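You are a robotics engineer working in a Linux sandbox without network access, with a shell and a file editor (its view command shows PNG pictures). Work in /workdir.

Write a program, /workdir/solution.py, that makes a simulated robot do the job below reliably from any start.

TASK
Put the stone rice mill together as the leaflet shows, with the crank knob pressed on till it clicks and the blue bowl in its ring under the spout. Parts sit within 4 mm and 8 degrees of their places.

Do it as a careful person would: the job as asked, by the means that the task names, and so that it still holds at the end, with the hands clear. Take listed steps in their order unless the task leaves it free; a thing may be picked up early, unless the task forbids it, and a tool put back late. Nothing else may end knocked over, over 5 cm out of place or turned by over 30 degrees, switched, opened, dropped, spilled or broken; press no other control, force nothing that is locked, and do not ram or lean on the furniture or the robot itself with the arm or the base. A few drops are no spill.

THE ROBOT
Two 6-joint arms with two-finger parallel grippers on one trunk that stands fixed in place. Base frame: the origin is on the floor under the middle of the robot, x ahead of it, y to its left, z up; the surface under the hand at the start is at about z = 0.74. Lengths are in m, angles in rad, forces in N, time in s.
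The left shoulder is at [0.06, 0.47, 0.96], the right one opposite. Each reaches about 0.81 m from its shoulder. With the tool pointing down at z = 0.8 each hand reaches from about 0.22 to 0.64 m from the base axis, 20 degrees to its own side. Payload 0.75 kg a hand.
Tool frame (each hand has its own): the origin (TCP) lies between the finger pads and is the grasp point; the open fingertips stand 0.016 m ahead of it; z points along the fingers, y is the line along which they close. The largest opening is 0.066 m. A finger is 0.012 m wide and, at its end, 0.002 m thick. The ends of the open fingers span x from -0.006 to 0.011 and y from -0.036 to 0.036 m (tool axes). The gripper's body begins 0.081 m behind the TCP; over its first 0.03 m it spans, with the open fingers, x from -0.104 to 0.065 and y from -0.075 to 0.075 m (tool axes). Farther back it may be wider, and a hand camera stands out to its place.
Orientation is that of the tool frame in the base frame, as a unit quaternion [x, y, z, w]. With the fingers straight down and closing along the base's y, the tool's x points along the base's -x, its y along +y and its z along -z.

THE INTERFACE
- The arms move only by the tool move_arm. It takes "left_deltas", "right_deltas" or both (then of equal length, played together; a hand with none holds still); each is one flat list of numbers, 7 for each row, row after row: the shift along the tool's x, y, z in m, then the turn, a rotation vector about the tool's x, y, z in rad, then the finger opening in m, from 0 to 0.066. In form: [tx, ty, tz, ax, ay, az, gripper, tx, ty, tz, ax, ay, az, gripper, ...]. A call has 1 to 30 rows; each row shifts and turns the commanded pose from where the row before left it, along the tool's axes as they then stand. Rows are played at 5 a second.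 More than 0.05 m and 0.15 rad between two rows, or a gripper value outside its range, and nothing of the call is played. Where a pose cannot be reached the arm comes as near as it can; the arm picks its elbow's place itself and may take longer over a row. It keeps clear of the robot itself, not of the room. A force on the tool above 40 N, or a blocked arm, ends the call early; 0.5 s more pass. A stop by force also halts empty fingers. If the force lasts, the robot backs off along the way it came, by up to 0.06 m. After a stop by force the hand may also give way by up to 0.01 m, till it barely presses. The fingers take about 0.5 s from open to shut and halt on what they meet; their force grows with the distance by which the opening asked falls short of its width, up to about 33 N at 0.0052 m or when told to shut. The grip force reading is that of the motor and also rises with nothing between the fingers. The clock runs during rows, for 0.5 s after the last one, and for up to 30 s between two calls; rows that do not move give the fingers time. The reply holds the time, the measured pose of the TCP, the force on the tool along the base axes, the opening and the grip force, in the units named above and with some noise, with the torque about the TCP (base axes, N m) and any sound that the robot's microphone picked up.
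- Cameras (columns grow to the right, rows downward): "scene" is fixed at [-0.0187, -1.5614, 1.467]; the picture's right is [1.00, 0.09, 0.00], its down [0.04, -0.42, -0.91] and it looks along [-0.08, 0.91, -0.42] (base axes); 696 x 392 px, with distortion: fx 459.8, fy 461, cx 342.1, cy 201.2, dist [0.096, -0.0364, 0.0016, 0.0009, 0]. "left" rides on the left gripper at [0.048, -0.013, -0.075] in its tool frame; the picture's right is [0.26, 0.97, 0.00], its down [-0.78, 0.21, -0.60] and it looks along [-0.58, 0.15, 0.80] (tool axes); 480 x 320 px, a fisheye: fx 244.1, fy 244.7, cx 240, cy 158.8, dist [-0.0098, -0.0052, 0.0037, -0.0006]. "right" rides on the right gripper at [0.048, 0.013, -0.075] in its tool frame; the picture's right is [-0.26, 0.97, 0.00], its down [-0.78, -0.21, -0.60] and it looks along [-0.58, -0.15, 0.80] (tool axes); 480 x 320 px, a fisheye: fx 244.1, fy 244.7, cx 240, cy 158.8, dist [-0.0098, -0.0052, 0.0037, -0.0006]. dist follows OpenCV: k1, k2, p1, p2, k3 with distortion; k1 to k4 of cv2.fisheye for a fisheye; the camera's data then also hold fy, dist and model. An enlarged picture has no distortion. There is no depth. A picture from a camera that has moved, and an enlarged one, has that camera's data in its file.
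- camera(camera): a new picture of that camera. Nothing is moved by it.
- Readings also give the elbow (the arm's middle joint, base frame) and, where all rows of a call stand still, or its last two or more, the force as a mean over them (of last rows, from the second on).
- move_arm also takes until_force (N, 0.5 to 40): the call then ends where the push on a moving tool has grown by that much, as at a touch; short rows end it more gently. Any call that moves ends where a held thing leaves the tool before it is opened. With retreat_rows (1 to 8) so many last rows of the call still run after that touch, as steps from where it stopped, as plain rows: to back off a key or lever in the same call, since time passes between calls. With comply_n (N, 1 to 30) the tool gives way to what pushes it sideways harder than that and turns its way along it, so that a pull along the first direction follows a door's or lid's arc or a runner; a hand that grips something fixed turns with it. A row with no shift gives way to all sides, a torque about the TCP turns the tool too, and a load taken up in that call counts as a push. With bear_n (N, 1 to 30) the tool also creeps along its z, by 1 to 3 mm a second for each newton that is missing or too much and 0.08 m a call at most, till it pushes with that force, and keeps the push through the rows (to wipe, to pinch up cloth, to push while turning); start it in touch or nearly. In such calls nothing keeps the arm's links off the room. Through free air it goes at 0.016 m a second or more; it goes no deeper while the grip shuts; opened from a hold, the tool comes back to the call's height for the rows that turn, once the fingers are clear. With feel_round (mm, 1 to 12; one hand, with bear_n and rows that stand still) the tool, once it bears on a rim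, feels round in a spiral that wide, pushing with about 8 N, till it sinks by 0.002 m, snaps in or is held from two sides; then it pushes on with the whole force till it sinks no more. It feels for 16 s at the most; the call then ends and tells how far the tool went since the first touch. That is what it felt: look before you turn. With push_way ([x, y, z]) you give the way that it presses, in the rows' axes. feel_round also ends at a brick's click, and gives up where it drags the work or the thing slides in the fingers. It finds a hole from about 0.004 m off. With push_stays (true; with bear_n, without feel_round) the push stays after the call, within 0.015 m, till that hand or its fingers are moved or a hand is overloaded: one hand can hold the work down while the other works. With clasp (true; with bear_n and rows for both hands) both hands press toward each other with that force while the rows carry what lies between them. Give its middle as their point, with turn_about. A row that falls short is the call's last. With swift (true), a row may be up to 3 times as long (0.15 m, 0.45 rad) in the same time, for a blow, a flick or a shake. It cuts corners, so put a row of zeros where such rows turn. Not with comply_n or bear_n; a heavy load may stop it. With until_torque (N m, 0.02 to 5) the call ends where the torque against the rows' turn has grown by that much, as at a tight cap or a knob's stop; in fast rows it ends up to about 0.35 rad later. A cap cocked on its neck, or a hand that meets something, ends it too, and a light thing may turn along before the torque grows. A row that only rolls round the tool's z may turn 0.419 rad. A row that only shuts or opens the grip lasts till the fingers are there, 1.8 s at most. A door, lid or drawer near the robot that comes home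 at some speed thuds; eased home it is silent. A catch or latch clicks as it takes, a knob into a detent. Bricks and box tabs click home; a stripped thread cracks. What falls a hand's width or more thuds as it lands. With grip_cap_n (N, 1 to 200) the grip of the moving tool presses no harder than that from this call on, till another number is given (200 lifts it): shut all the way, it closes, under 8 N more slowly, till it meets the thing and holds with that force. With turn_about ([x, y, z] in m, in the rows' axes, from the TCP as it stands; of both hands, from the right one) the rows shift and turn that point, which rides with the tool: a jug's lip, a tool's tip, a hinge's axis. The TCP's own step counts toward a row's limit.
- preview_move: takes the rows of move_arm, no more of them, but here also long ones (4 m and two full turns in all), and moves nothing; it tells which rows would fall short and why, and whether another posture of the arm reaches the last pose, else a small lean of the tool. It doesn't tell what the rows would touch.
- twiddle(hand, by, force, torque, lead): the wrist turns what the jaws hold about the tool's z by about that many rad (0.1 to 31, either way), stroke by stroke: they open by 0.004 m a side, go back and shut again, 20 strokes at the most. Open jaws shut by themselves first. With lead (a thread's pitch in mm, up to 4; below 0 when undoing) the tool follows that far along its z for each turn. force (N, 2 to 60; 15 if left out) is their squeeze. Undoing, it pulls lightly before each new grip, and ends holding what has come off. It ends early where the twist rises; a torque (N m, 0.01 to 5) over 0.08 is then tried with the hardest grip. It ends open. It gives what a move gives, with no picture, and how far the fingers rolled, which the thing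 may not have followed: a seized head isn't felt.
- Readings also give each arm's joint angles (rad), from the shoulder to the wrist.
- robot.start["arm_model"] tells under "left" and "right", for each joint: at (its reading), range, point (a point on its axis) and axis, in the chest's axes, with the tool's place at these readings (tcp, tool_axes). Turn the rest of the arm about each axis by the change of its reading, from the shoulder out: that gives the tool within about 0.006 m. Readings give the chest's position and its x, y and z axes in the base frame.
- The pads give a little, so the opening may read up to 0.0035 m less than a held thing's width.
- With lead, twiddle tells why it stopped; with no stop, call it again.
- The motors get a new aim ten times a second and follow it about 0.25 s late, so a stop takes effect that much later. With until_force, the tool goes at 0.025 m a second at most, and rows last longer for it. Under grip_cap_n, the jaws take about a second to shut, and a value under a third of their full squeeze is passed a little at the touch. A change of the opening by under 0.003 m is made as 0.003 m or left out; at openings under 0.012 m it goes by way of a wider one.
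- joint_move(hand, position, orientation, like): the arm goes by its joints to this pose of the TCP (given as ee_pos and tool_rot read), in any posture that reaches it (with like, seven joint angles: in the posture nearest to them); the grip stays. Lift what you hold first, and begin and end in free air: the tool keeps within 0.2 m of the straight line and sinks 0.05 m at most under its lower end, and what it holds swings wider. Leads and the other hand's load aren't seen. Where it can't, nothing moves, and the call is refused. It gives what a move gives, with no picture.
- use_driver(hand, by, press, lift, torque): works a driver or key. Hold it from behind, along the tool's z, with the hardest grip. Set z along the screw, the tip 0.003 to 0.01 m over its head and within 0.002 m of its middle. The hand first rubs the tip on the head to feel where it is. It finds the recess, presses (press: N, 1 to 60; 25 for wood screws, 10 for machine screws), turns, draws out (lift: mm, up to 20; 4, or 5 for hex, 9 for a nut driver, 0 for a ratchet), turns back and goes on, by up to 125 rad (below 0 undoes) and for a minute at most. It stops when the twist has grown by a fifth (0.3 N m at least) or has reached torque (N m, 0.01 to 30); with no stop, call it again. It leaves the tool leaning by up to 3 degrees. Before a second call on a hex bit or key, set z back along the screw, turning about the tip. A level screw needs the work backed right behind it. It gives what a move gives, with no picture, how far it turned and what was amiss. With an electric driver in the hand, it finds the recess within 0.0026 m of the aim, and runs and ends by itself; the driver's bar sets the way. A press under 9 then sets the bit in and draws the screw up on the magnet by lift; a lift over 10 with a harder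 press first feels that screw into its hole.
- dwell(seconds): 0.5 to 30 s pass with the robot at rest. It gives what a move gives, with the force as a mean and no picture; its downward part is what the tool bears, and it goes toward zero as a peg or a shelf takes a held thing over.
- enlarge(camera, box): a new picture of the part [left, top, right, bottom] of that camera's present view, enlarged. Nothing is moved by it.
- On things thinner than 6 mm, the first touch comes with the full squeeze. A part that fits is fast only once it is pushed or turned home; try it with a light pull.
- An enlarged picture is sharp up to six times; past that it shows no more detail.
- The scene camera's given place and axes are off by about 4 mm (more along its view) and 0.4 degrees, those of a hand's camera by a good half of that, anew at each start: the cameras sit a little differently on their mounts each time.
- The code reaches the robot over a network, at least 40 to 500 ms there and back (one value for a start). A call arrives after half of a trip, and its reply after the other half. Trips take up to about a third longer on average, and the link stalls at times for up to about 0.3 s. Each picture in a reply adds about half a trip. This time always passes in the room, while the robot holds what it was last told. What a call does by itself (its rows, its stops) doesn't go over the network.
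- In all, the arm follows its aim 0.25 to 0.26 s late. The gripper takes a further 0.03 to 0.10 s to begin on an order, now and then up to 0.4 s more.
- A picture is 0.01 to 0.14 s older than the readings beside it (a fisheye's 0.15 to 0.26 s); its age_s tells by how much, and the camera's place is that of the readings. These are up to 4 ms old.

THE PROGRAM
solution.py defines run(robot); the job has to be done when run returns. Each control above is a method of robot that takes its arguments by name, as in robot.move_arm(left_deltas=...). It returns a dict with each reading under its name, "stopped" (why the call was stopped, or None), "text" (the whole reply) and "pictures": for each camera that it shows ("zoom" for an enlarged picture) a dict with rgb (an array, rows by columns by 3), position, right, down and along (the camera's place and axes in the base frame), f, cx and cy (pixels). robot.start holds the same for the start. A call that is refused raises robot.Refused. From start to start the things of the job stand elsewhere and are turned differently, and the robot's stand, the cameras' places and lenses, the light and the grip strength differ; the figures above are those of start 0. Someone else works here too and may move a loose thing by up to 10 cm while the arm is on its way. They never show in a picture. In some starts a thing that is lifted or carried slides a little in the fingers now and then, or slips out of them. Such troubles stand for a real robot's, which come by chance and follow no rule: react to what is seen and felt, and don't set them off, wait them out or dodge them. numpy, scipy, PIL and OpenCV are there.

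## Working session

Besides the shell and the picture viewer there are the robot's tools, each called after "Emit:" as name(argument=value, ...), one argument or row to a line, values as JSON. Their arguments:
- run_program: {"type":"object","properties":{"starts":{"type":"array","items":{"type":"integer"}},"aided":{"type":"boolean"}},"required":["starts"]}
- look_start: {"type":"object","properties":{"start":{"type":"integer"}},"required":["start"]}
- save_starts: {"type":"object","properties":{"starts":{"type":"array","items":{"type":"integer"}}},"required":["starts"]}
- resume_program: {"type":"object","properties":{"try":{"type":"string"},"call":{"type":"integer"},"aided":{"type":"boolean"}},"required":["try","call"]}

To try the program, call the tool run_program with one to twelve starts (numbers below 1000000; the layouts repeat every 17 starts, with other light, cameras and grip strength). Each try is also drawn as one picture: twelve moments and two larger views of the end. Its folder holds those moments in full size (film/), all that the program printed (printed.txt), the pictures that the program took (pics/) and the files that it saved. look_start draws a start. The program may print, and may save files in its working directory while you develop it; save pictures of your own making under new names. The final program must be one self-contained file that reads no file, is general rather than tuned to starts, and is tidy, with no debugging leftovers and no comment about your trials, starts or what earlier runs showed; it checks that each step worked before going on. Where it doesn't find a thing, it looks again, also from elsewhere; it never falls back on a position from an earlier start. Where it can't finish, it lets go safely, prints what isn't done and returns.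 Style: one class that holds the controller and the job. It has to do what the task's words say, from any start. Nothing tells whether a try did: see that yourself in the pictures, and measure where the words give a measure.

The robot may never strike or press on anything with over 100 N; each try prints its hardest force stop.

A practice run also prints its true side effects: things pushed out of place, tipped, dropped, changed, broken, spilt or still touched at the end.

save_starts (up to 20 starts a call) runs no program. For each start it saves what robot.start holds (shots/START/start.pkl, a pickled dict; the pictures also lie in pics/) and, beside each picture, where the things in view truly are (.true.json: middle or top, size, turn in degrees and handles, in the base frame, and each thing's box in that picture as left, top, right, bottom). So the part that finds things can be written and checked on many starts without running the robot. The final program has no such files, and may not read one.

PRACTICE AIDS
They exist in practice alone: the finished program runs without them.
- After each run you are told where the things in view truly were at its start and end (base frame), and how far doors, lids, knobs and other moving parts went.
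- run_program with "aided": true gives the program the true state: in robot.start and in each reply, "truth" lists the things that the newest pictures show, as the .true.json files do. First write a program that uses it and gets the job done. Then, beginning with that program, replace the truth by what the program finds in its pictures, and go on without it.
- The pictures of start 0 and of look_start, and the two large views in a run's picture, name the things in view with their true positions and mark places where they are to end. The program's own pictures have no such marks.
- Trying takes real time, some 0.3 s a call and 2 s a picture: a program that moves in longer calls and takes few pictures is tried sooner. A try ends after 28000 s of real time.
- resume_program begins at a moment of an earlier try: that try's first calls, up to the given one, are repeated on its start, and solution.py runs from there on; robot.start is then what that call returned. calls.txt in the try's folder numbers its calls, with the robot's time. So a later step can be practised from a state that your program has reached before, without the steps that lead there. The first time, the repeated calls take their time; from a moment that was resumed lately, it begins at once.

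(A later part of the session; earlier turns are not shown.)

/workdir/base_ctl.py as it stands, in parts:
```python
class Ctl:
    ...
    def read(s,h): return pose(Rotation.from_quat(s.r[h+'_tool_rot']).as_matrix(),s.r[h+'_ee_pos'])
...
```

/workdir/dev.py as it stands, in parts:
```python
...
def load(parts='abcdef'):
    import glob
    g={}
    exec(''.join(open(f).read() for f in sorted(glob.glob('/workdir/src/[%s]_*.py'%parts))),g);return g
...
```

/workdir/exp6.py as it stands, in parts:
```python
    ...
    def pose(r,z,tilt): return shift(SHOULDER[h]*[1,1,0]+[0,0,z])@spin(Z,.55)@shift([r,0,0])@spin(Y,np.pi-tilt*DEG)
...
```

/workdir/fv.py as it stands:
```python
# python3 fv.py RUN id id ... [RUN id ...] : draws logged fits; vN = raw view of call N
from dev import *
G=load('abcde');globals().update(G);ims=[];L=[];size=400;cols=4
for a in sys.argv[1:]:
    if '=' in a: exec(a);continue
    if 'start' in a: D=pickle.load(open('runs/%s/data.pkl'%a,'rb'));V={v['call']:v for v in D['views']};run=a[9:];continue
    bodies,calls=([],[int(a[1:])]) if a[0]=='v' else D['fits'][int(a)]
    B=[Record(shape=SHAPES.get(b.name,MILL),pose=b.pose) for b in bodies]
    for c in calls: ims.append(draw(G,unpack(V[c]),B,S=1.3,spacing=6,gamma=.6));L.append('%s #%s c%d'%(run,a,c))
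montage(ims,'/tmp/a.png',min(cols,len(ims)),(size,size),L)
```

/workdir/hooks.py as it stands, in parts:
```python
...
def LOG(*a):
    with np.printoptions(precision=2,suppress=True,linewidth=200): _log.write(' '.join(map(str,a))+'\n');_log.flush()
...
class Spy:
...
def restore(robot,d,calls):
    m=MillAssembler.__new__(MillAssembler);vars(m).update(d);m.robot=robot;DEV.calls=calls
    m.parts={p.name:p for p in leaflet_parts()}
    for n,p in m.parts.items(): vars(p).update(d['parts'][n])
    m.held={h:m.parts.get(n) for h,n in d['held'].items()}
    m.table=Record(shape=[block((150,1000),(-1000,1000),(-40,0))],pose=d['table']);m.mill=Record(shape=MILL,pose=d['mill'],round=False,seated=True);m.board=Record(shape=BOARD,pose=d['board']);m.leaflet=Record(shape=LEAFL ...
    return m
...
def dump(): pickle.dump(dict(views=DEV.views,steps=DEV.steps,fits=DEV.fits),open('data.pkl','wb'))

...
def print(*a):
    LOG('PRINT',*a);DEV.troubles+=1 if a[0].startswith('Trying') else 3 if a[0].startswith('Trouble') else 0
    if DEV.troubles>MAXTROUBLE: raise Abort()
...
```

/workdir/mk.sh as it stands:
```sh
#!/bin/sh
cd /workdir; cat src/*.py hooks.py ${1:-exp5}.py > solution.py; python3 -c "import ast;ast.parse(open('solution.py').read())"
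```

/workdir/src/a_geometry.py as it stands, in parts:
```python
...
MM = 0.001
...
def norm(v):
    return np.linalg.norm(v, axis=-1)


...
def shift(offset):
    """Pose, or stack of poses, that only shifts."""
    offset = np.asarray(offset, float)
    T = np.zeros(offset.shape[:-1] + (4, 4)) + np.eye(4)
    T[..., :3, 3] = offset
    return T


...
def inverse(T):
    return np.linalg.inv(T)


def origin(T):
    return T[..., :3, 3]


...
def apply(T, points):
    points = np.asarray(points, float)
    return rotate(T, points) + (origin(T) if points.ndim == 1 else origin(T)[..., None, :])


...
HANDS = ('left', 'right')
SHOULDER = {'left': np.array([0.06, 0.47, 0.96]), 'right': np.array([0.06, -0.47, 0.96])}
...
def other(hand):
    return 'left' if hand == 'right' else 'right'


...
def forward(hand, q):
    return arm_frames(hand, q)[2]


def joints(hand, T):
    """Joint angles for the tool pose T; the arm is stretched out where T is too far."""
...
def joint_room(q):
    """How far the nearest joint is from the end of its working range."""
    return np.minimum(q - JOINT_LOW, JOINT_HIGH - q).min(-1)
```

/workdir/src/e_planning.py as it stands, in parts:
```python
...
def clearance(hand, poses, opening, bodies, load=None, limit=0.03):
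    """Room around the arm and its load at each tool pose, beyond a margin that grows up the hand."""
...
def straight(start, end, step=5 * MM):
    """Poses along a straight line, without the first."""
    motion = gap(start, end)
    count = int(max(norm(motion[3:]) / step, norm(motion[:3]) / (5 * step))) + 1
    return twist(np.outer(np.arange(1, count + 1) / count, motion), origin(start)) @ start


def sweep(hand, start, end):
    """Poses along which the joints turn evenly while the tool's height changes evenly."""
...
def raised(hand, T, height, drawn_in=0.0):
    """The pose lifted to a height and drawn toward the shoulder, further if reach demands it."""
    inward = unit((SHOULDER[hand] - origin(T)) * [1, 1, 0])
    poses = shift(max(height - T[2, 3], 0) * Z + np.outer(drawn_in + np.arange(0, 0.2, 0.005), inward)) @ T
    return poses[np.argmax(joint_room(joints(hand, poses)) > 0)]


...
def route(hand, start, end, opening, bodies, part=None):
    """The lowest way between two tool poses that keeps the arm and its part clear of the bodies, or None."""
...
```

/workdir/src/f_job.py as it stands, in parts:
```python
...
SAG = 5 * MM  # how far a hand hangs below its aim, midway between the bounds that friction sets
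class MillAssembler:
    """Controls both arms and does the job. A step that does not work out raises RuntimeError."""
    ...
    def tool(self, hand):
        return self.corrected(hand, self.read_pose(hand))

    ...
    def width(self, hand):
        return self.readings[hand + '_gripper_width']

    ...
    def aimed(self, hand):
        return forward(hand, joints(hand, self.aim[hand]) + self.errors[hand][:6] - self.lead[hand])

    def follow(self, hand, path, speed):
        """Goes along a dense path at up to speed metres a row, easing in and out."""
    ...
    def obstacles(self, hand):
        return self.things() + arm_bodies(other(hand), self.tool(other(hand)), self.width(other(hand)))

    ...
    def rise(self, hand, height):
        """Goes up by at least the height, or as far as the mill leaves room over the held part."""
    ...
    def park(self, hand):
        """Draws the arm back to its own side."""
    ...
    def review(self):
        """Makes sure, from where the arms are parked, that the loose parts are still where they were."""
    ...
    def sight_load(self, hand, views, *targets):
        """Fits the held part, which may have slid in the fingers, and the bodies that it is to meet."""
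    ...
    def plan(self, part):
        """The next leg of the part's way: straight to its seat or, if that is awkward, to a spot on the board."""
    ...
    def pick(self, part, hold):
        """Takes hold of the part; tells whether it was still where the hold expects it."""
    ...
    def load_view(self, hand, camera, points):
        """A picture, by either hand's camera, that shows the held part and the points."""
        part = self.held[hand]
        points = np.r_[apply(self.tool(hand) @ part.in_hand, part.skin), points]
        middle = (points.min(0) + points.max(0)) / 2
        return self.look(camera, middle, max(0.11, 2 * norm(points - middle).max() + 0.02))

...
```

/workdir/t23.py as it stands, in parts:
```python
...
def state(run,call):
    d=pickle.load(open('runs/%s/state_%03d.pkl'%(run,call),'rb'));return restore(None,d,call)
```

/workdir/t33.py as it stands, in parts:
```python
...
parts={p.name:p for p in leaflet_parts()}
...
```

View /tmp/a.png

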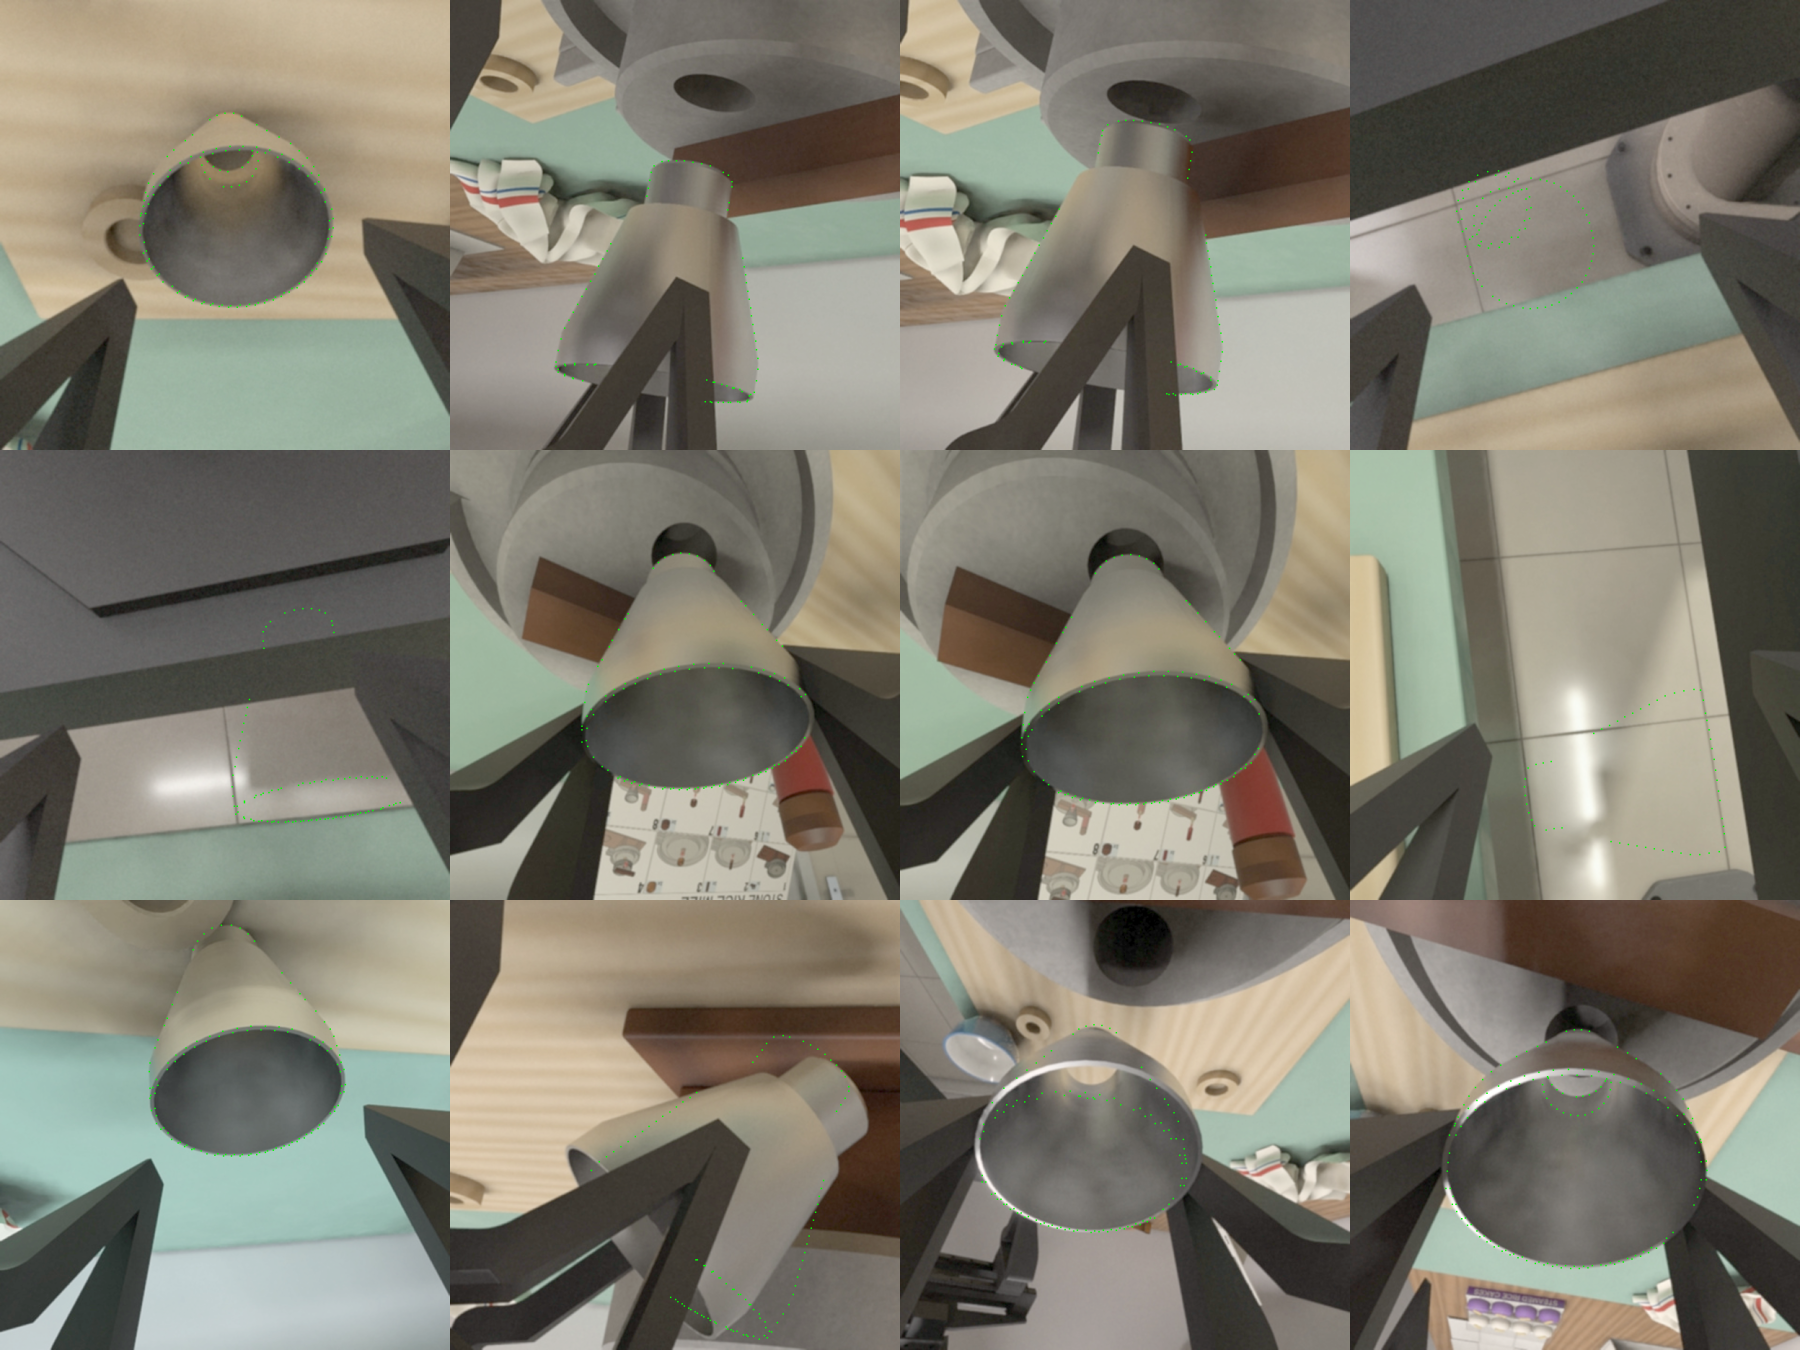

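```bash
cd /workdir && grep -v '^    ' runs/029_start9/log.txt | awk '/PLAN hopper/{f=1} f' | head -24 | cut -c1-200; echo; grep -v '^    ' runs/029_start15/log.txt | awk '/PLAN knob/{f=1} f' | head -40 | cut -c1-200; for s in 0 3 15; do grep -v '^    ' runs/029_start$s/log.txt | grep 'load.* hopper' | head -4 | cut -c1-150; done
```

```text
PLAN hopper right cost 4.5 35 [0.34 0.14 0.75] t=731 cpu 1.5
  refresh#79 hopper 1.00 [ 634.6 -134.   785.7] t0 y26 cpu 0.2
  approached c563 [1.2 0.3 0.6]
  fingers 564 0.0 -> 53.6  32N
 set_down 565 35
  carried c566 [3.3 3.3 7.8] [ 1.15  0.91  0.96 -0.1   0.69  0.16]
  watch 2 0.25
  load#80 c569 hopper 0.41 slid [-30.5   0.4   7.8] [ -0.3 -24.8   0.1] tilt 23.6 cpu 1.6
  approached c575 [1.6 2.5 2.3]
  pressed c577 to 3.0
  fingers 579 66.0 -> 65.9  0N
SNAP 580 
  SEEK hopper [0.34 0.13 0.79]
  scan 586 left [0.34 0.13 0.79]
surveyed 589 cpu 0 
   hopper 1.00 [331.7 110.3 774.1] t73 y-118
PLAN hopper left cost 3.3 33^ seat t=787 cpu 3.7
  refresh#85 hopper 1.00 [332.4 110.3 772.6] t74 y-118 cpu 0.7
  approached c605 [ 0.1  1.7 -0.4]
  fingers 606 0.0 -> 54.4  32N
 insert 607 40 [-0.47  0.7   1.04 -0.71  1.33  1.55]
  carried c608 [-0.2  1.8 17.8] [-0.47  0.72  0.89 -0.69  1.46  1.44]
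  watch 2 0.25
  load#86 c612 hopper 0.60 slid [-24.7   0.9  12.6] [ -1.9 -23.5   1. ] tilt 22.7 | tgt 0.76/333 [ 0.3 -0.3 -0.9] rel [ -9.4 -26.1  25.2] cpu 2.5

PLAN knob left cost 14.2 10^ [0.33 0.08 0.77] t=641 cpu 5.5
  refresh#71 knob 1.00 [231.2 300.9 750.3] t180 y179 cpu 0.2
  approached c568 [-1.3  0.9 -0.6]
  fingers 569 0.0 -> 25.5  33N
 set_down 570 10^
  carried c571 [ 0.2 -2.9 -0.4] [-0.96  0.72  1.33  0.01  1.28  0.08]
  watch 2 0.30
  load#72 c574 knob 0.86 slid [ 0.6  0.  -0.7] [-0.4 -0.2 -0.1] tilt 179.6 cpu 0.4
  approached c585 [ 0.8 -0.4  2.2]
  pressed c589 to -0.3
  fingers 591 51.0 -> 50.5  0N
SNAP 592 
  fingers 595 66.0 -> 65.7  0N
PLAN knob right cost 12.1 50 [ 0.34 -0.13  0.77] t=696 cpu 3.2
  SEEK knob [0.33 0.09 0.76]
  fingers 605 66.0 -> 65.4  0N
  scan 606 left [0.33 0.09 0.76]
surveyed 608 cpu 0 
   knob 1.00 [320.3   8.6 761.8] t180 y180
  refresh#77 knob 1.00 [320.3   8.6 761.8] t180 y180 cpu 3.5
SNAP 608 
PLAN knob right cost 12.2 50 [ 0.34 -0.13  0.77] t=720 cpu 1.5
  refresh#79 knob 1.00 [317.8   6.7 761.7] t180 y-60 cpu 0.2
  approached c621 [ 0.   1.2 -0.5]
  fingers 622 0.0 -> 25.5  33N
 set_down 623 40^
  carried c624 [2.9 1.8 1.2] [0.6  0.67 1.61 0.72 1.21 0.91]
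  watch 2 0.24
  load#80 c627 knob 0.83 slid [ 0.5  1.7 -0.1] [-0.2  0.4  0.2] tilt 89.6 cpu 0.1
  approached c638 [0.1 0.5 1.3]
  pressed c643 to -2.3
  fingers 645 51.0 -> 50.5  0N
SNAP 646 
  fingers 651 66.0 -> 65.7  0N
PLAN knob left cost 4.5 45 seat t=774 cpu 0.8
  refresh#83 knob 1.00 [ 330.6 -123.3  764.6] t90 y139 cpu 0.5
  approached c665 [ 1.6 -1.   0.9]
  fingers 666 0.0 -> 25.5  33N
 insert 667 45^ [-0.56  0.41  1.39  0.74  1.63  1.18]
  carried c668 [-3.1  0.4 11.5] [-0.56  0.43  1.27  0.75  1.74  1.28]
  load#70 c507 hopper 0.82 slid [-0.7  0.1 -0.6] [-0.  -0.2  0. ] tilt 0.9 | tgt 0.80/346 [ 1.6  0.4 -0.2] rel [-2.4 -1.9 31.2] cpu 0.4
  load#71 c514 hopper 0.82 slid [ 0.2 -0.3  0.1] [ 0.2  0.1 -0. ] tilt 0.8 | tgt 0.75/345 [ 1.7 -0.4 -0.6] rel [-0.6 -0.2 13.5] cpu 0.4
  load#109 c869 hopper 0.86 slid [-0.9  0.8 -0.1] [-0.2 -1.2  0.1] tilt 0.3 | tgt 0.78/344 [ 2.4  1.2 -0. ] rel [-2.8 -3.5 27. ] cpu 0.3
  load#110 c879 hopper 0.86 slid [-0.2 -0.1  0. ] [ 0.1 -0.1 -0. ] tilt 0.3 | tgt 0.76/361 [ 2.5  1.  -0.1] rel [ 0.4  1.  12.8] cpu 0.2
  load#91 c735 hopper 0.84 slid [-4.4 -0.8  1.3] [ 0.1 -4.4 -0.1] tilt 3.6 | tgt 0.74/355 [-2.1 -0.3  0. ] rel [ 1.1  2.2 34.8] cpu 0.4
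  load#92 c749 hopper 0.84 slid [-0.   0.2 -0.1] [ 0. -0. -0.] tilt 0.4 | tgt 0.75/344 [-2.2 -0.6  0.3] rel [-1.5  0.2 12.7] cpu 0.3
  load#93 c769 hopper 0.88 slid [ 1.   0.1 -1.7] [ 0.   1.3 -0. ] tilt 0.4 | tgt 0.73/313 [-2.  -0.3 -0.1] rel [  0.1   0.3 -13.4] cpu 0.4
```

```bash
cd /workdir && grep -v '^    ' runs/029_start9/log.txt | grep -A1 'watch' | grep load | cut -c1-100; for s in 0 3 15; do grep -A4 'PLAN hopper' runs/029_start$s/log.txt | grep -E "PLAN" | head -1;  grep -E ' insert|fingers' runs/029_start$s/log.txt | grep -A1 ' 0.0 -> 5'| head -2; done
cat > exp11.py <<'EOF'

def run(robot):
    path,calls=open('/workdir/resume.txt').read().split();d=pickle.load(open('/workdir/runs/%s/state_%03d.pkl'%(path,int(calls)),'rb'))
    m=restore(Spy(robot),d,int(calls));m.readings=dict(robot.start)
    try:
        p=m.parts['hopper'];m.review();leg=m.plan(p);h=leg.take.hand;m.pick(p,leg.take)
        def see(): m.sight_load(h,[m.load_view(h,h,np.zeros((0,3)))]);LOG(m.width(h),m.readings['time'])
        see();m.robot.dwell(seconds=3);see();m.rise(h,0.03);see();m.robot.dwell(seconds=5);see()
        path=route(h,m.tool(h),shift(0.04*Z)@leg.leave.pose@inverse(p.in_hand),.058,m.obstacles(h),p)
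        for c in np.array_split(path,6): m.follow(h,shift(SAG*Z)@c,.03);see();LOG(origin(p.pose))
    except Exception: LOG(traceback.format_exc()[-700:])
    dump()
EOF
echo "029_start9 550" > resume.txt; ./mk.sh exp11
```

```text
  load#15 c83 peg 0.86 slid [ 0.  -0.   0.8] [ 0.3 -0.8 -0.4] tilt 0.6 | tgt 0.79/881 [-0.2 -0.4  0.
  load#25 c148 bush 0.85 slid [-0.2  0.3 -0.4] [ 0.6 -0.2 -0. ] tilt 1.3 cpu 0.1
  load#33 c190 bush 0.84 slid [-0.5  0.7  1.2] [-0.6  0.1  0. ] tilt 1.5 | tgt 0.89/101 [ 0.4  0.8 -
  load#43 c257 stone 0.75 slid [1.2 0.2 3.3] [-0.2  0.4 -0.1] tilt 0.6 | tgt 0.80/419 [-0.2  0.4  0.
  load#53 c327 pin 0.75 slid [-0.4  0.5  1.9] [-0.1 -0.3  0. ] tilt 1.8 cpu 0.4
  load#58 c373 pin 0.79 slid [-0.6  0.3  2.3] [-0.2 -0.3 -0. ] tilt 0.7 | tgt 0.82/263 [ 0.3  1.  -0
  load#66 c436 grip 0.89 slid [1.1 0.  4.8] [ 0.1 -0.7 -0. ] tilt 0.5 | tgt 0.84/98 [-0.4  0.1 -0.2]
  load#73 c507 knob 0.86 slid [ 0.2  0.1 -0.2] [0. 0. 0.] tilt 1.2 | tgt 0.89/40 [ 0.1 -0.8 -0.4] re
  load#80 c569 hopper 0.41 slid [-30.5   0.4   7.8] [ -0.3 -24.8   0.1] tilt 23.6 cpu 1.6
  load#86 c612 hopper 0.60 slid [-24.7   0.9  12.6] [ -1.9 -23.5   1. ] tilt 22.7 | tgt 0.76/333 [ 0
  load#92 c676 bowl 0.88 slid [-0.7 -0.1  0.2] [ 2.2 -3.7 -1.2] tilt 3.4 | tgt 0.81/516 [-0.9 -0.7  
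PLAN hopper right cost 1.9 15 seat t=675 cpu 0.3
  fingers 501 0.0 -> 54.3  33N
 insert 502 15 [ 0.87  0.67  0.97 -0.09  1.25  0.34]
PLAN hopper right cost 2.4 25 seat t=1196 cpu 0.1
  fingers 863 0.0 -> 53.6  32N
 insert 864 25 [ 0.79  0.73  0.9  -0.02  1.07  0.04]
PLAN hopper left cost 3.2 35 seat t=846 cpu 1.3
  fingers 729 0.0 -> 54.7  33N
 insert 730 35 [-0.43  0.02  2.08 -0.09  0.44  0.14]
```

Emit:
resume_program(
  try="029_start9",
  call=550,
)

```text
start 9: the program ran to its end; ended at 775 s after 32 calls; force stops 0; side effects: mill hopper is still touched; picture: runs/032_start9/film.png
truly, at the start (base frame, m): mill base middle [0.559, 0.139, 0.808], turned -3.0 degrees; pivot peg middle [0.39, -0.274, 0.748], turned -1.0 degrees; bronze bush middle [0.399, -0.123, 0.761], turned 27.0 degrees; top stone middle [0.543, 0.427, 0.782], turned 165.0 degrees; crank pin middle [0.586, -0.233, 0.797], turned -7.0 degrees; crank grip middle [0.398, 0.361, 0.779], turned 179.0 degrees; rice hopper middle [0.633, -0.141, 0.785], turned -35.0 degrees; small blue bowl middle [0.315, -0.118, 0.773], turned 2.0 degrees; crank knob middle [0.316, 0.256, 0.762], turned -169.0 degrees; mill board middle [0.484, 0.181, 0.753], turned -89.0 degrees
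truly, at the end (base frame, m): mill base middle [0.56, 0.139, 0.808], turned -3.0 degrees; pivot peg middle [0.502, 0.141, 0.863], turned 42.0 degrees; bronze bush middle [0.502, 0.141, 0.873], turned 126.0 degrees; top stone middle [0.485, 0.142, 0.894], turned 178.0 degrees; crank pin middle [0.419, 0.145, 0.949], turned 38.0 degrees; crank grip middle [0.419, 0.144, 0.956], turned 133.0 degrees; rice hopper middle [0.35, 0.142, 0.823], turned -7.0 degrees; small blue bowl middle [0.315, -0.118, 0.773], turned 2.0 degrees; crank knob middle [0.419, 0.145, 0.996], turned 178.0 degrees; mill board middle [0.484, 0.181, 0.753], turned -89.0 degrees
```

```bash
cd /workdir && grep -v '^    ' runs/032_start9/log.txt | cut -c1-150; python3 fv.py size=300 cols=6 032_start9 2 3 4 5 6 7 8 9 10 11 12
```

```text
SNAP 550 
PLAN hopper right cost 4.5 35 [0.34 0.14 0.75] t=730 cpu 1.7
  refresh#1 hopper 1.00 [ 634.7 -134.   785.9] t0 y26 cpu 0.2
  approached c562 [ 0.9 -0.2  0.5]
  fingers 563 0.0 -> 54.0  33N
  load#2 c564 hopper 0.87 slid [-2.9 -0.1 -0. ] [ 0.3 -0.5 -0.2] tilt 0.7 cpu 0.2
0.054 744.7
  load#3 c566 hopper 0.88 slid [-0.  0.  0.] [-0.  0.  0.] tilt 0.7 cpu 0.1
0.054 744.7
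  load#4 c568 hopper 0.85 slid [-0.2 -0.   0.1] [ 0.  -0.2 -0. ] tilt 1.6 cpu 0.1
0.054 751.4
  load#5 c570 hopper 0.85 slid [ 0.  0. -0.] [-0.  0.  0.] tilt 1.2 cpu 0.1
0.054 751.4
  load#6 c572 hopper 0.50 slid [ -7.6   1.1 -17.1] [-0.8  7.2  0.7] tilt 11.3 cpu 0.8
0.0536 760.4
[ 0.56 -0.16  0.79]
  load#7 c574 hopper 0.57 slid [-1.2  1.7  1.3] [-0.5 -0.7  0.5] tilt 10.5 cpu 0.7
0.0536 763.5
[ 0.51 -0.08  0.79]
  load#8 c576 hopper 0.52 slid [ 0.5 -0.  -1. ] [-0.4  0.4  0.3] tilt 10.3 cpu 0.6
0.0536 766.5
[ 0.45 -0.02  0.8 ]
  load#9 c578 hopper 0.66 slid [-8.3  0.3 -1.4] [ 0.5 -4.  -0.4] tilt 5.8 cpu 0.2
0.0536 769.4
[0.39 0.03 0.8 ]
  load#10 c580 hopper 0.51 slid [-3.7  1.5 -0.2] [-2.3 -4.1  1.7] tilt 4.3 cpu 0.7
0.0536 771.8
[0.33 0.08 0.81]
  load#11 c582 hopper 0.48 slid [-0.4  0.2 19.6] [ -0.1 -23.7   0. ] tilt 23.9 cpu 0.7
0.0536 774.6
[0.35 0.15 0.79]Traceback (most recent call last):
  File "/workdir/fv.py", line 7, in <module>
    bodies,calls=([],[int(a[1:])]) if a[0]=='v' else D['fits'][int(a)]
                                                     ~~~~~~~~~^^^^^^^^
IndexError: list index out of range
```

View /tmp/a.png

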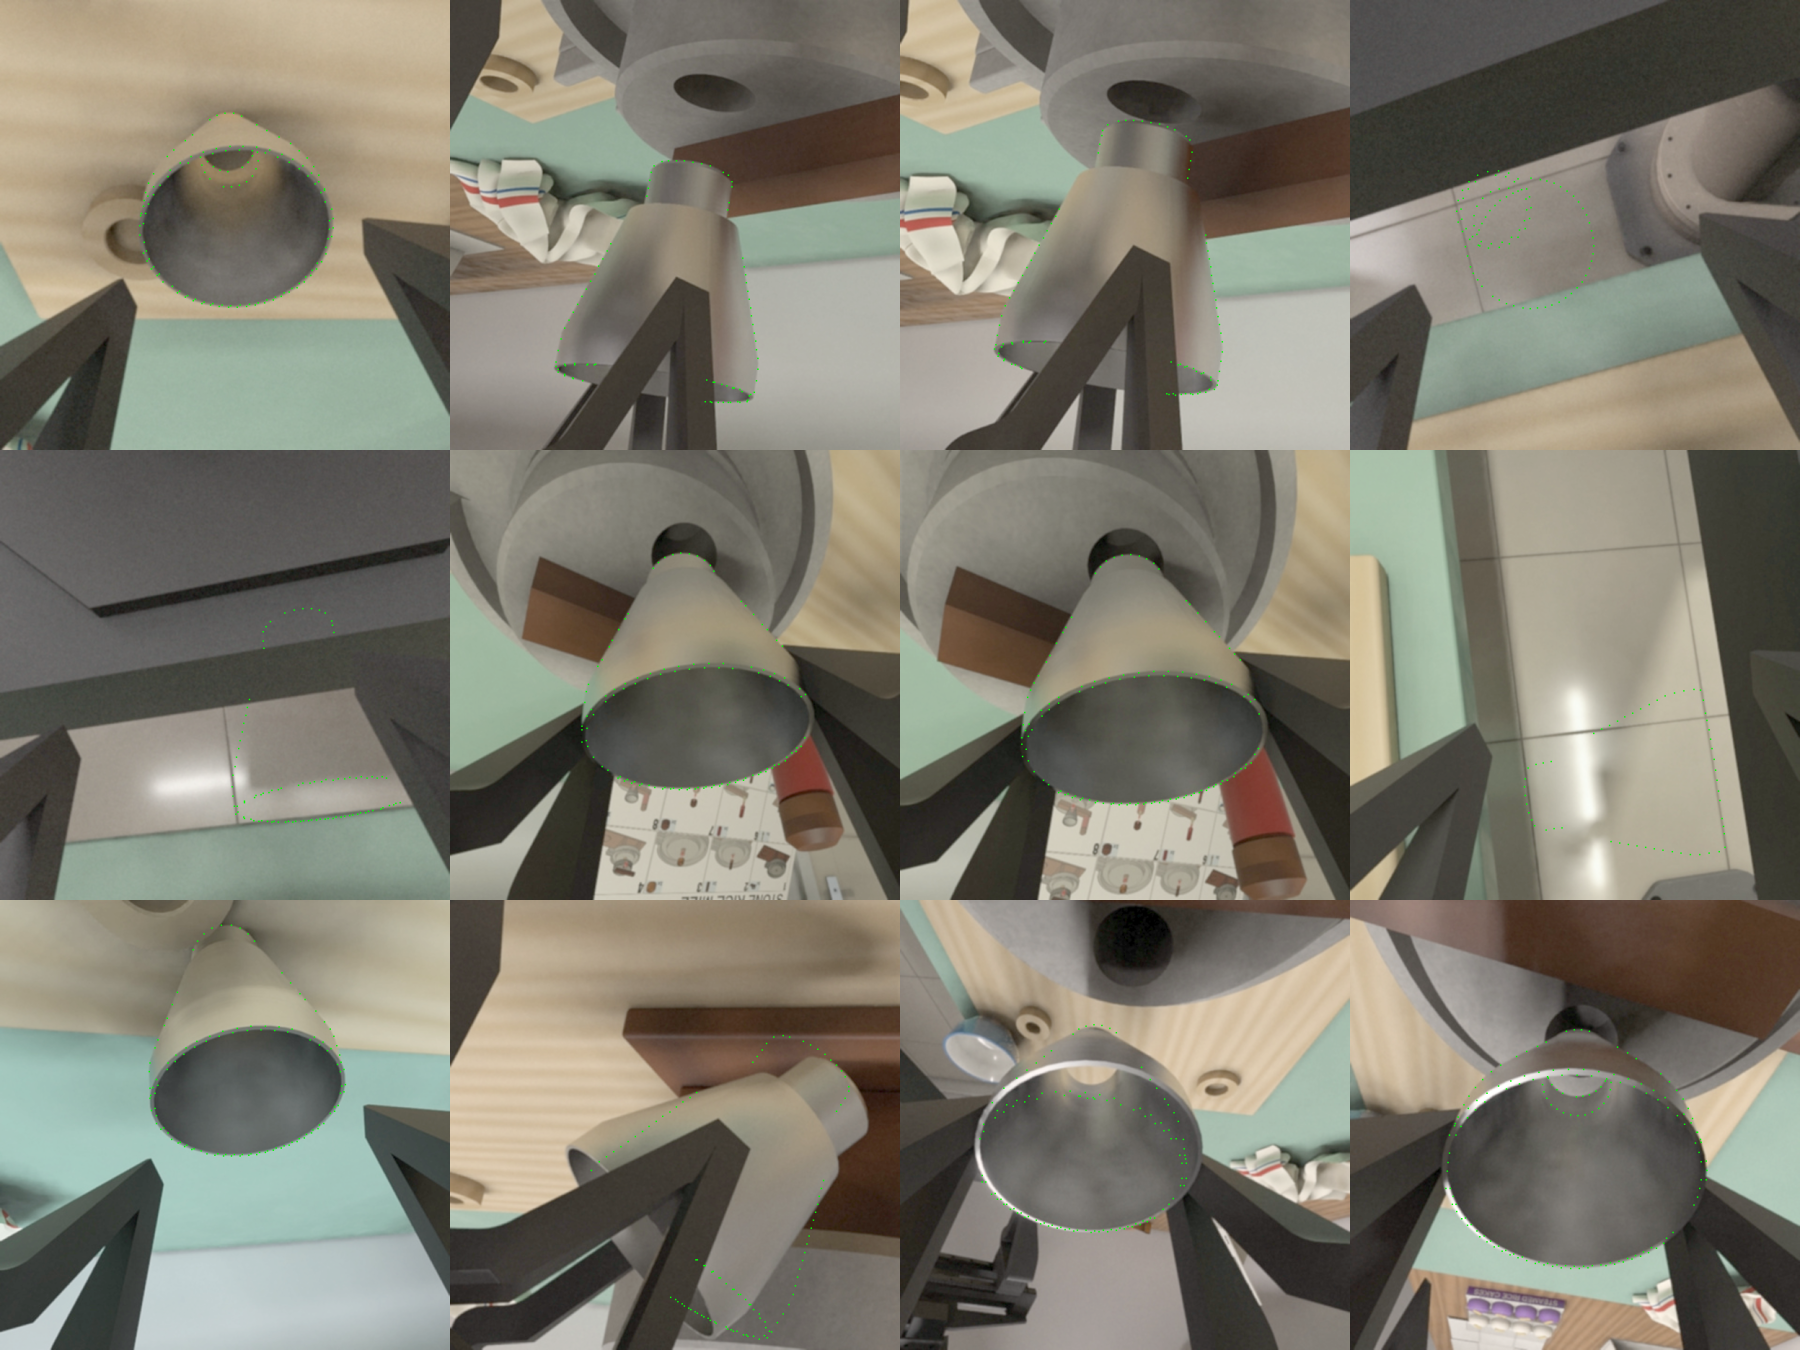

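```bash
cd /workdir && python3 fv.py size=300 cols=5 032_start9 2 3 4 5 6 7 8 9 10 11; python3 - <<'EOF'
import pickle,numpy as np
D=pickle.load(open('/workdir/runs/032_start9/data.pkl','rb'))
for v in D['views']: print(v['call'],(v['tool'][:3,3]*1e3).round(),v['tool'][:3,2].round(2))
EOF
```

```text
553 [ 311. -418. 1080.] [-0.02 -0.   -1.  ]
554 [ 311. -418. 1080.] [-0.02 -0.   -1.  ]
556 [ 635. -135.  845.] [ 0.49  0.24 -0.84]
564 [ 639. -131.  813.] [ 0.52  0.25 -0.82]
566 [ 639. -131.  812.] [ 0.52  0.25 -0.82]
568 [ 635. -132.  822.] [ 0.49  0.24 -0.84]
570 [ 636. -132.  826.] [ 0.5   0.24 -0.83]
572 [ 571. -154.  832.] [ 0.45  0.23 -0.86]
574 [518. -80. 834.] [ 0.42  0.3  -0.86]
576 [462. -20. 837.] [ 0.38  0.36 -0.85]
578 [398.  32. 838.] [ 0.33  0.42 -0.85]
580 [330.  74. 841.] [ 0.28  0.46 -0.84]
582 [345. 137. 842.] [ 0.27  0.48 -0.84]
```

View /tmp/a.png

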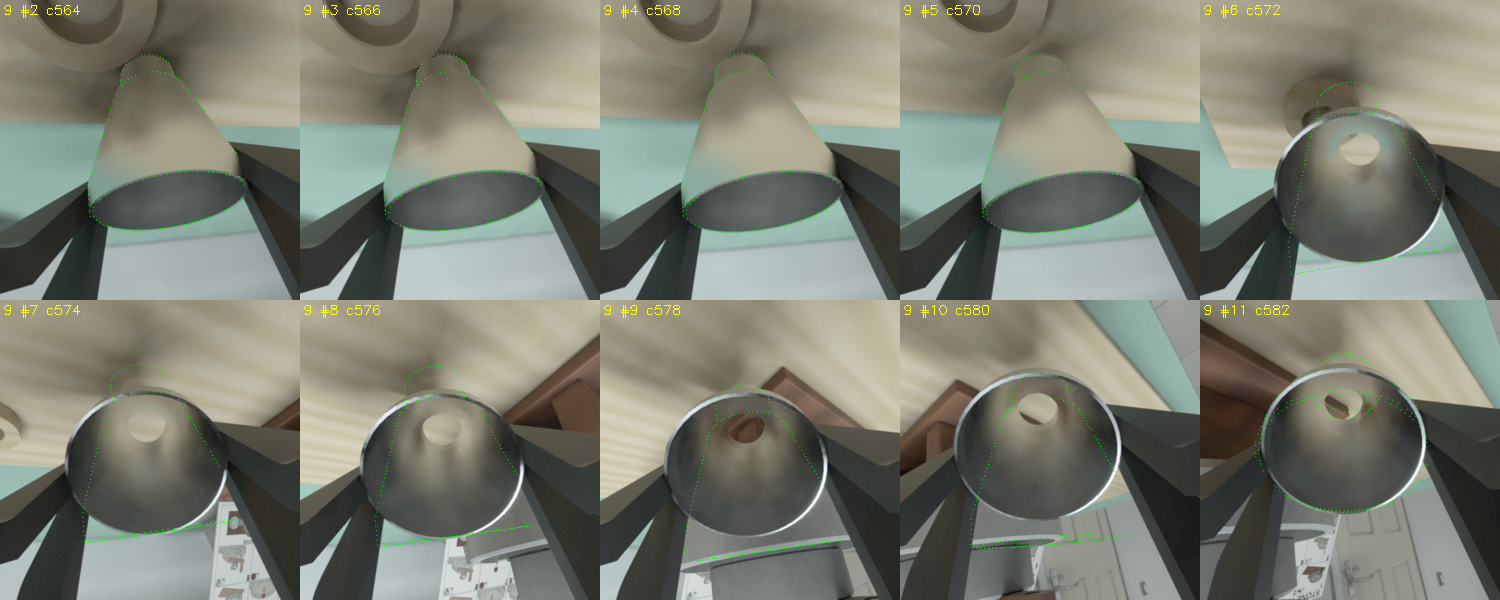

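```bash
cd /workdir && export OMP_NUM_THREADS=1 && cat t23.py | head -20; cat > t37.py <<'EOF'
from t23 import *
m=state('029_start9',550)
D=pickle.load(open('runs/032_start9/data.pkl','rb'));V={v['call']:v for v in D['views']}
h='right';p=m.parts['hopper'];p.pose=D['fits'][1][0][0].pose;leg=m.plan(p);T=V[570]['tool'];p.in_hand=inverse(T)@D['fits'][5][0][0].pose;m.held[h]=p
s=D['steps'][-1];print('aim',origin(s['aim']),'tool',origin(s['tool']),joints(h,s['tool']))
R=raised(h,s['aim'],s['tool'][2,3]+.045);print(origin(R),joints(h,R),joints(h,V[568]['tool']))
end=shift(0.04*Z)@leg.leave.pose@inverse(p.in_hand);bodies=m.obstacles(h);load=apply(p.in_hand,p.skin)
ends=clearance(h,np.array([T,end]),.058,bodies,load);print(ends*1e3,joints(h,end))
for height,dr in product((0,.03,.06,.1),(0,.06)):
    a,b=(raised(h,x,min(T[2,3],end[2,3])+height,dr) for x in(T,end))
    path=np.concatenate([[T],straight(T,a,.012),sweep(h,a,b),straight(b,end,.012)]);room=clearance(h,path,.058,bodies,load)
    tight=np.minimum(*(r-1*MM+.15*norm(origin(path)-origin(x)) for r,x in zip(ends,(T,end))));sp=room-np.minimum(tight,18*MM)
    print(height,dr,origin(a),'jr %.2f'%joint_room(joints(h,path)).min(),'spare %.1f at %d/%d'%(sp.min()*1e3,sp.argmin(),len(path)),(room[:9]*1e3).round())
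EOF
python3 t37.py
```

```text
from dev import *
import glob
G={};src=''.join(open(f).read() for f in sorted(glob.glob('/workdir/src/*.py')))+open('/workdir/hooks.py').read().replace("open('log.txt','w')","sys.stdout");G['sys']=sys;exec(src,G);globals().update(G)
def state(run,call):
    d=pickle.load(open('runs/%s/state_%03d.pkl'%(run,call),'rb'));return restore(None,d,call)
PLAN hopper right cost 4.5 30 [0.35 0.   0.75] t=726 cpu 1.2
PRINT aim [ 0.64 -0.13  0.82] tool [ 0.64 -0.13  0.81] [ 0.54  0.94  1.01 -0.09  0.59  0.15]
PRINT [ 0.64 -0.13  0.86] [ 0.54  0.88  0.98 -0.08  0.64  0.14] [ 0.55  0.93  0.99 -0.08  0.65  0.14]Traceback (most recent call last):
  File "/workdir/t37.py", line 6, in <module>
    R=raised(h,s['aim'],s['tool'][2,3]+.045);print(origin(R),joints(h,R),joints(h,V[568]['tool']))
                                             ~~~~~^^^^^^^^^^^^^^^^^^^^^^^^^^^^^^^^^^^^^^^^^^^^^^^^
  File "<string>", line 1921, in print
AttributeError: 'numpy.ndarray' object has no attribute 'startswith'
```

```bash
cd /workdir && export OMP_NUM_THREADS=1 && sed -i 's/globals().update(G)$/globals().update(G);del print;np.set_printoptions(precision=3)/' t23.py && python3 t37.py; python3 - <<'EOF'
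import pickle,glob,numpy as np
# aim minus tool height right after picks' rise: from the log 'carried' lines
import re
for d in sorted(glob.glob('/workdir/runs/02[89]_start*')):
    z=[float(m.split()[-1]) for m in re.findall(r'carried c\d+ \[([^\]]*)\]',open(d+'/log.txt').read())]
    print(d[-11:],z)
EOF
```

```text
PLAN hopper right cost 4.5 30 [0.35 0.   0.75] t=726 cpu 1.6
aim [ 0.643 -0.129  0.823] tool [ 0.637 -0.132  0.811] [ 0.545  0.944  1.01  -0.092  0.589  0.15 ]
[ 0.643 -0.129  0.856] [ 0.544  0.883  0.984 -0.082  0.64   0.137] [ 0.547  0.929  0.992 -0.084  0.646  0.14 ]
[ 4.885 30.   ] [ 1.134  0.566  1.594 -0.648  0.56   1.096]
0 0 [ 0.636 -0.132  0.826] jr 0.23 spare 0.2 at 2/30 [ 5.  5.  6. 10. 18. 19. 20. 21. 22.]
0 0.06 [ 0.584 -0.162  0.826] jr 0.20 spare -9.6 at 5/36 [ 5.  4.  3.  3.  3.  3.  4. 13. 18.]
0.03 0 [ 0.636 -0.132  0.856] jr 0.23 spare 1.0 at 0/32 [ 5. 14. 24. 30. 30. 30. 30. 30. 30.]
0.03 0.06 [ 0.584 -0.162  0.856] jr 0.23 spare -7.0 at 29/37 [ 5.  9. 13. 18. 23. 28. 30. 30. 30.]
0.06 0 [ 0.636 -0.132  0.886] jr 0.23 spare 1.0 at 0/37 [ 5. 14. 24. 30. 30. 30. 30. 30. 30.]
0.06 0.06 [ 0.584 -0.162  0.886] jr 0.23 spare 1.0 at 0/39 [ 5. 11. 19. 26. 30. 30. 30. 30. 30.]
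0.1 0 [ 0.636 -0.132  0.926] jr 0.23 spare 1.0 at 0/44 [ 5. 15. 26. 30. 30. 30. 30. 30. 30.]
0.1 0.06 [ 0.584 -0.162  0.926] jr 0.23 spare 1.0 at 0/44 [ 5. 14. 24. 30. 30. 30. 30. 30. 30.]
/028_start0 [5.5, 7.3, -18.9, 7.0, 24.0, 8.8, -1.3]
028_start12 [6.2, 6.0, -14.3, -24.6, -27.3, 0.3, 4.7, 6.1, 7.1, 6.9, 22.8, 0.5, 6.5, 5.2, 9.0, -4.4, 6.0, 6.9, 10.0, -8.8, 6.4, 7.1, 9.4, -0.2, 6.9, 5.5, 10.3, 0.0, 6.9, 3.6, 9.8, 1.4, 8.2, 7.3, 12.7, 1.0, 8.8, 5.6, 6.9, 1.6, 5.6, 9.4, 12.7, 0.5, 7.1, 5.4, 8.9, 1.1, 7.2, 10.7, 14.9, 1.1, 7.8, 10.0, 13.6, 1.0, 5.7, 8.9, 5.0, 1.2, 8.4, 5.6, 7.9, 1.0, 7.2, 5.3, 10.5, 1.8, 5.8, 8.0, 12.4, 1.9, 6.1, 11.0, 3.8, 1.3, 6.1, 9.1, 12.0, 1.0, 6.3, 13.7, 13.0, 0.9, 6.4, 6.1, 10.9, 0.8, 6.5, 3.8, 8.9, 1.3, 7.6, 8.0, 10.0, 1.5, 5.6, 9.8, 12.3, 2.1, 6.2, 7.2, 15.8, 2.0, 6.5, 10.5, 12.8, 1.7, 7.4, 4.8, 9.7, 2.3, 5.8, 8.1, 7.9, 1.2, 6.7, 9.0, 11.9, -0.1, 7.1, 8.8, 11.6, 1.9, 7.1, 7.8, 10.0, 0.2, 7.9, 5.8, 3.0, 1.7, 7.1, 6.2, 10.1, 0.8, 7.2, 9.4, 8.2, 1.6]
/028_start3 [7.3, 6.5, -16.3, -18.1, 3.4, 5.3, 5.0, 5.5, 4.3, 21.3, -4.1]
/028_start8 [6.1, 5.0, -12.4, -15.5, 8.2, 7.3, 6.7, 7.5, 7.5, -1.3, 7.0, 7.4, 22.2, -1.7, 7.2, 22.1, 23.1, -1.7, 5.9, 22.9, 23.4, 8.1, 6.0, 24.3, 19.3, 5.5, 7.0, 24.3, 19.4, 7.0, 6.5, 23.7, 24.4, 6.8, 7.0, 22.6, 23.9, 5.8, 6.9, 23.1, 24.0, 8.1, 6.7, 24.1, 24.3, 7.6]
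/029_start0 [6.2, 5.8, -18.8, 8.6, 3.7, 5.3, 5.0]
029_start15 [5.5, 12.4, 1.2, -11.2, 2.0, 3.6, -0.4, 1.2, 11.5, 2.1, -2.1]
/029_start3 [7.3, 7.9, -17.4, -16.6, -0.7, 3.8, 21.3, 4.5, 2.2, 6.4, 6.9, 8.7]
/029_start9 [8.0, 1.3, 4.0, -13.2, 12.3, 1.3, 4.2, 2.4, 7.8, 17.8, 7.9]
```

```bash
cd /workdir && rm -f resume.txt && cat > exp12.py <<'EOF'

def run(robot):
    m=MillAssembler(robot);out=[]
    for h in HANDS:
        m.park(other(h));side=np.sign(SHOULDER[h][1])
        for q in ([.1,.1,1.5,0,1.3,0],[.1,.4,1.3,0,1.1,0],[.1,.65,1.0,0,1.0,0],[.1,.85,.75,0,.7,0],[.1,-.2,2.,0,1.,0]):
            q=np.array(q);q[0]*=-side
            if forward(h,q)[2,3]<.9: continue
            m.follow(h,sweep(h,m.tool(h),forward(h,q)),.04)
            for j,d in((1,-.12),(1,0),(2,-.1),(2,0)):
                g=q.copy();g[j]+=d
                m.follow(h,forward(h,np.linspace(joints(h,m.aimed(h)),g,8)[1:]),.012)
                out.append((h,j,d,g,joints(h,m.tool(h))-g))
    pickle.dump(out,open('lag.pkl','wb'))
EOF
./mk.sh exp12; python3 - <<'EOF'
exec(open('/workdir/src/a_geometry.py').read())
for q in ([.1,.1,1.5,0,1.3,0],[.1,.4,1.3,0,1.1,0],[.1,.65,1.0,0,1.0,0],[.1,.85,.75,0,.7,0],[.1,-.2,2.,0,1.,0]): print(forward('left',np.array(q))[:3,3].round(3))
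EOF
```

```text
[0.495 0.514 1.05 ]
[0.593 0.524 0.986]
[0.679 0.532 0.963]
[0.77  0.541 0.971]
[0.416 0.506 1.009]
```

```bash
cd /workdir && sed -i 's/q\[0\]\*=-side/q[0]=.6*side/' exp12.py && ./mk.sh exp12
```

```text
(no output)
```

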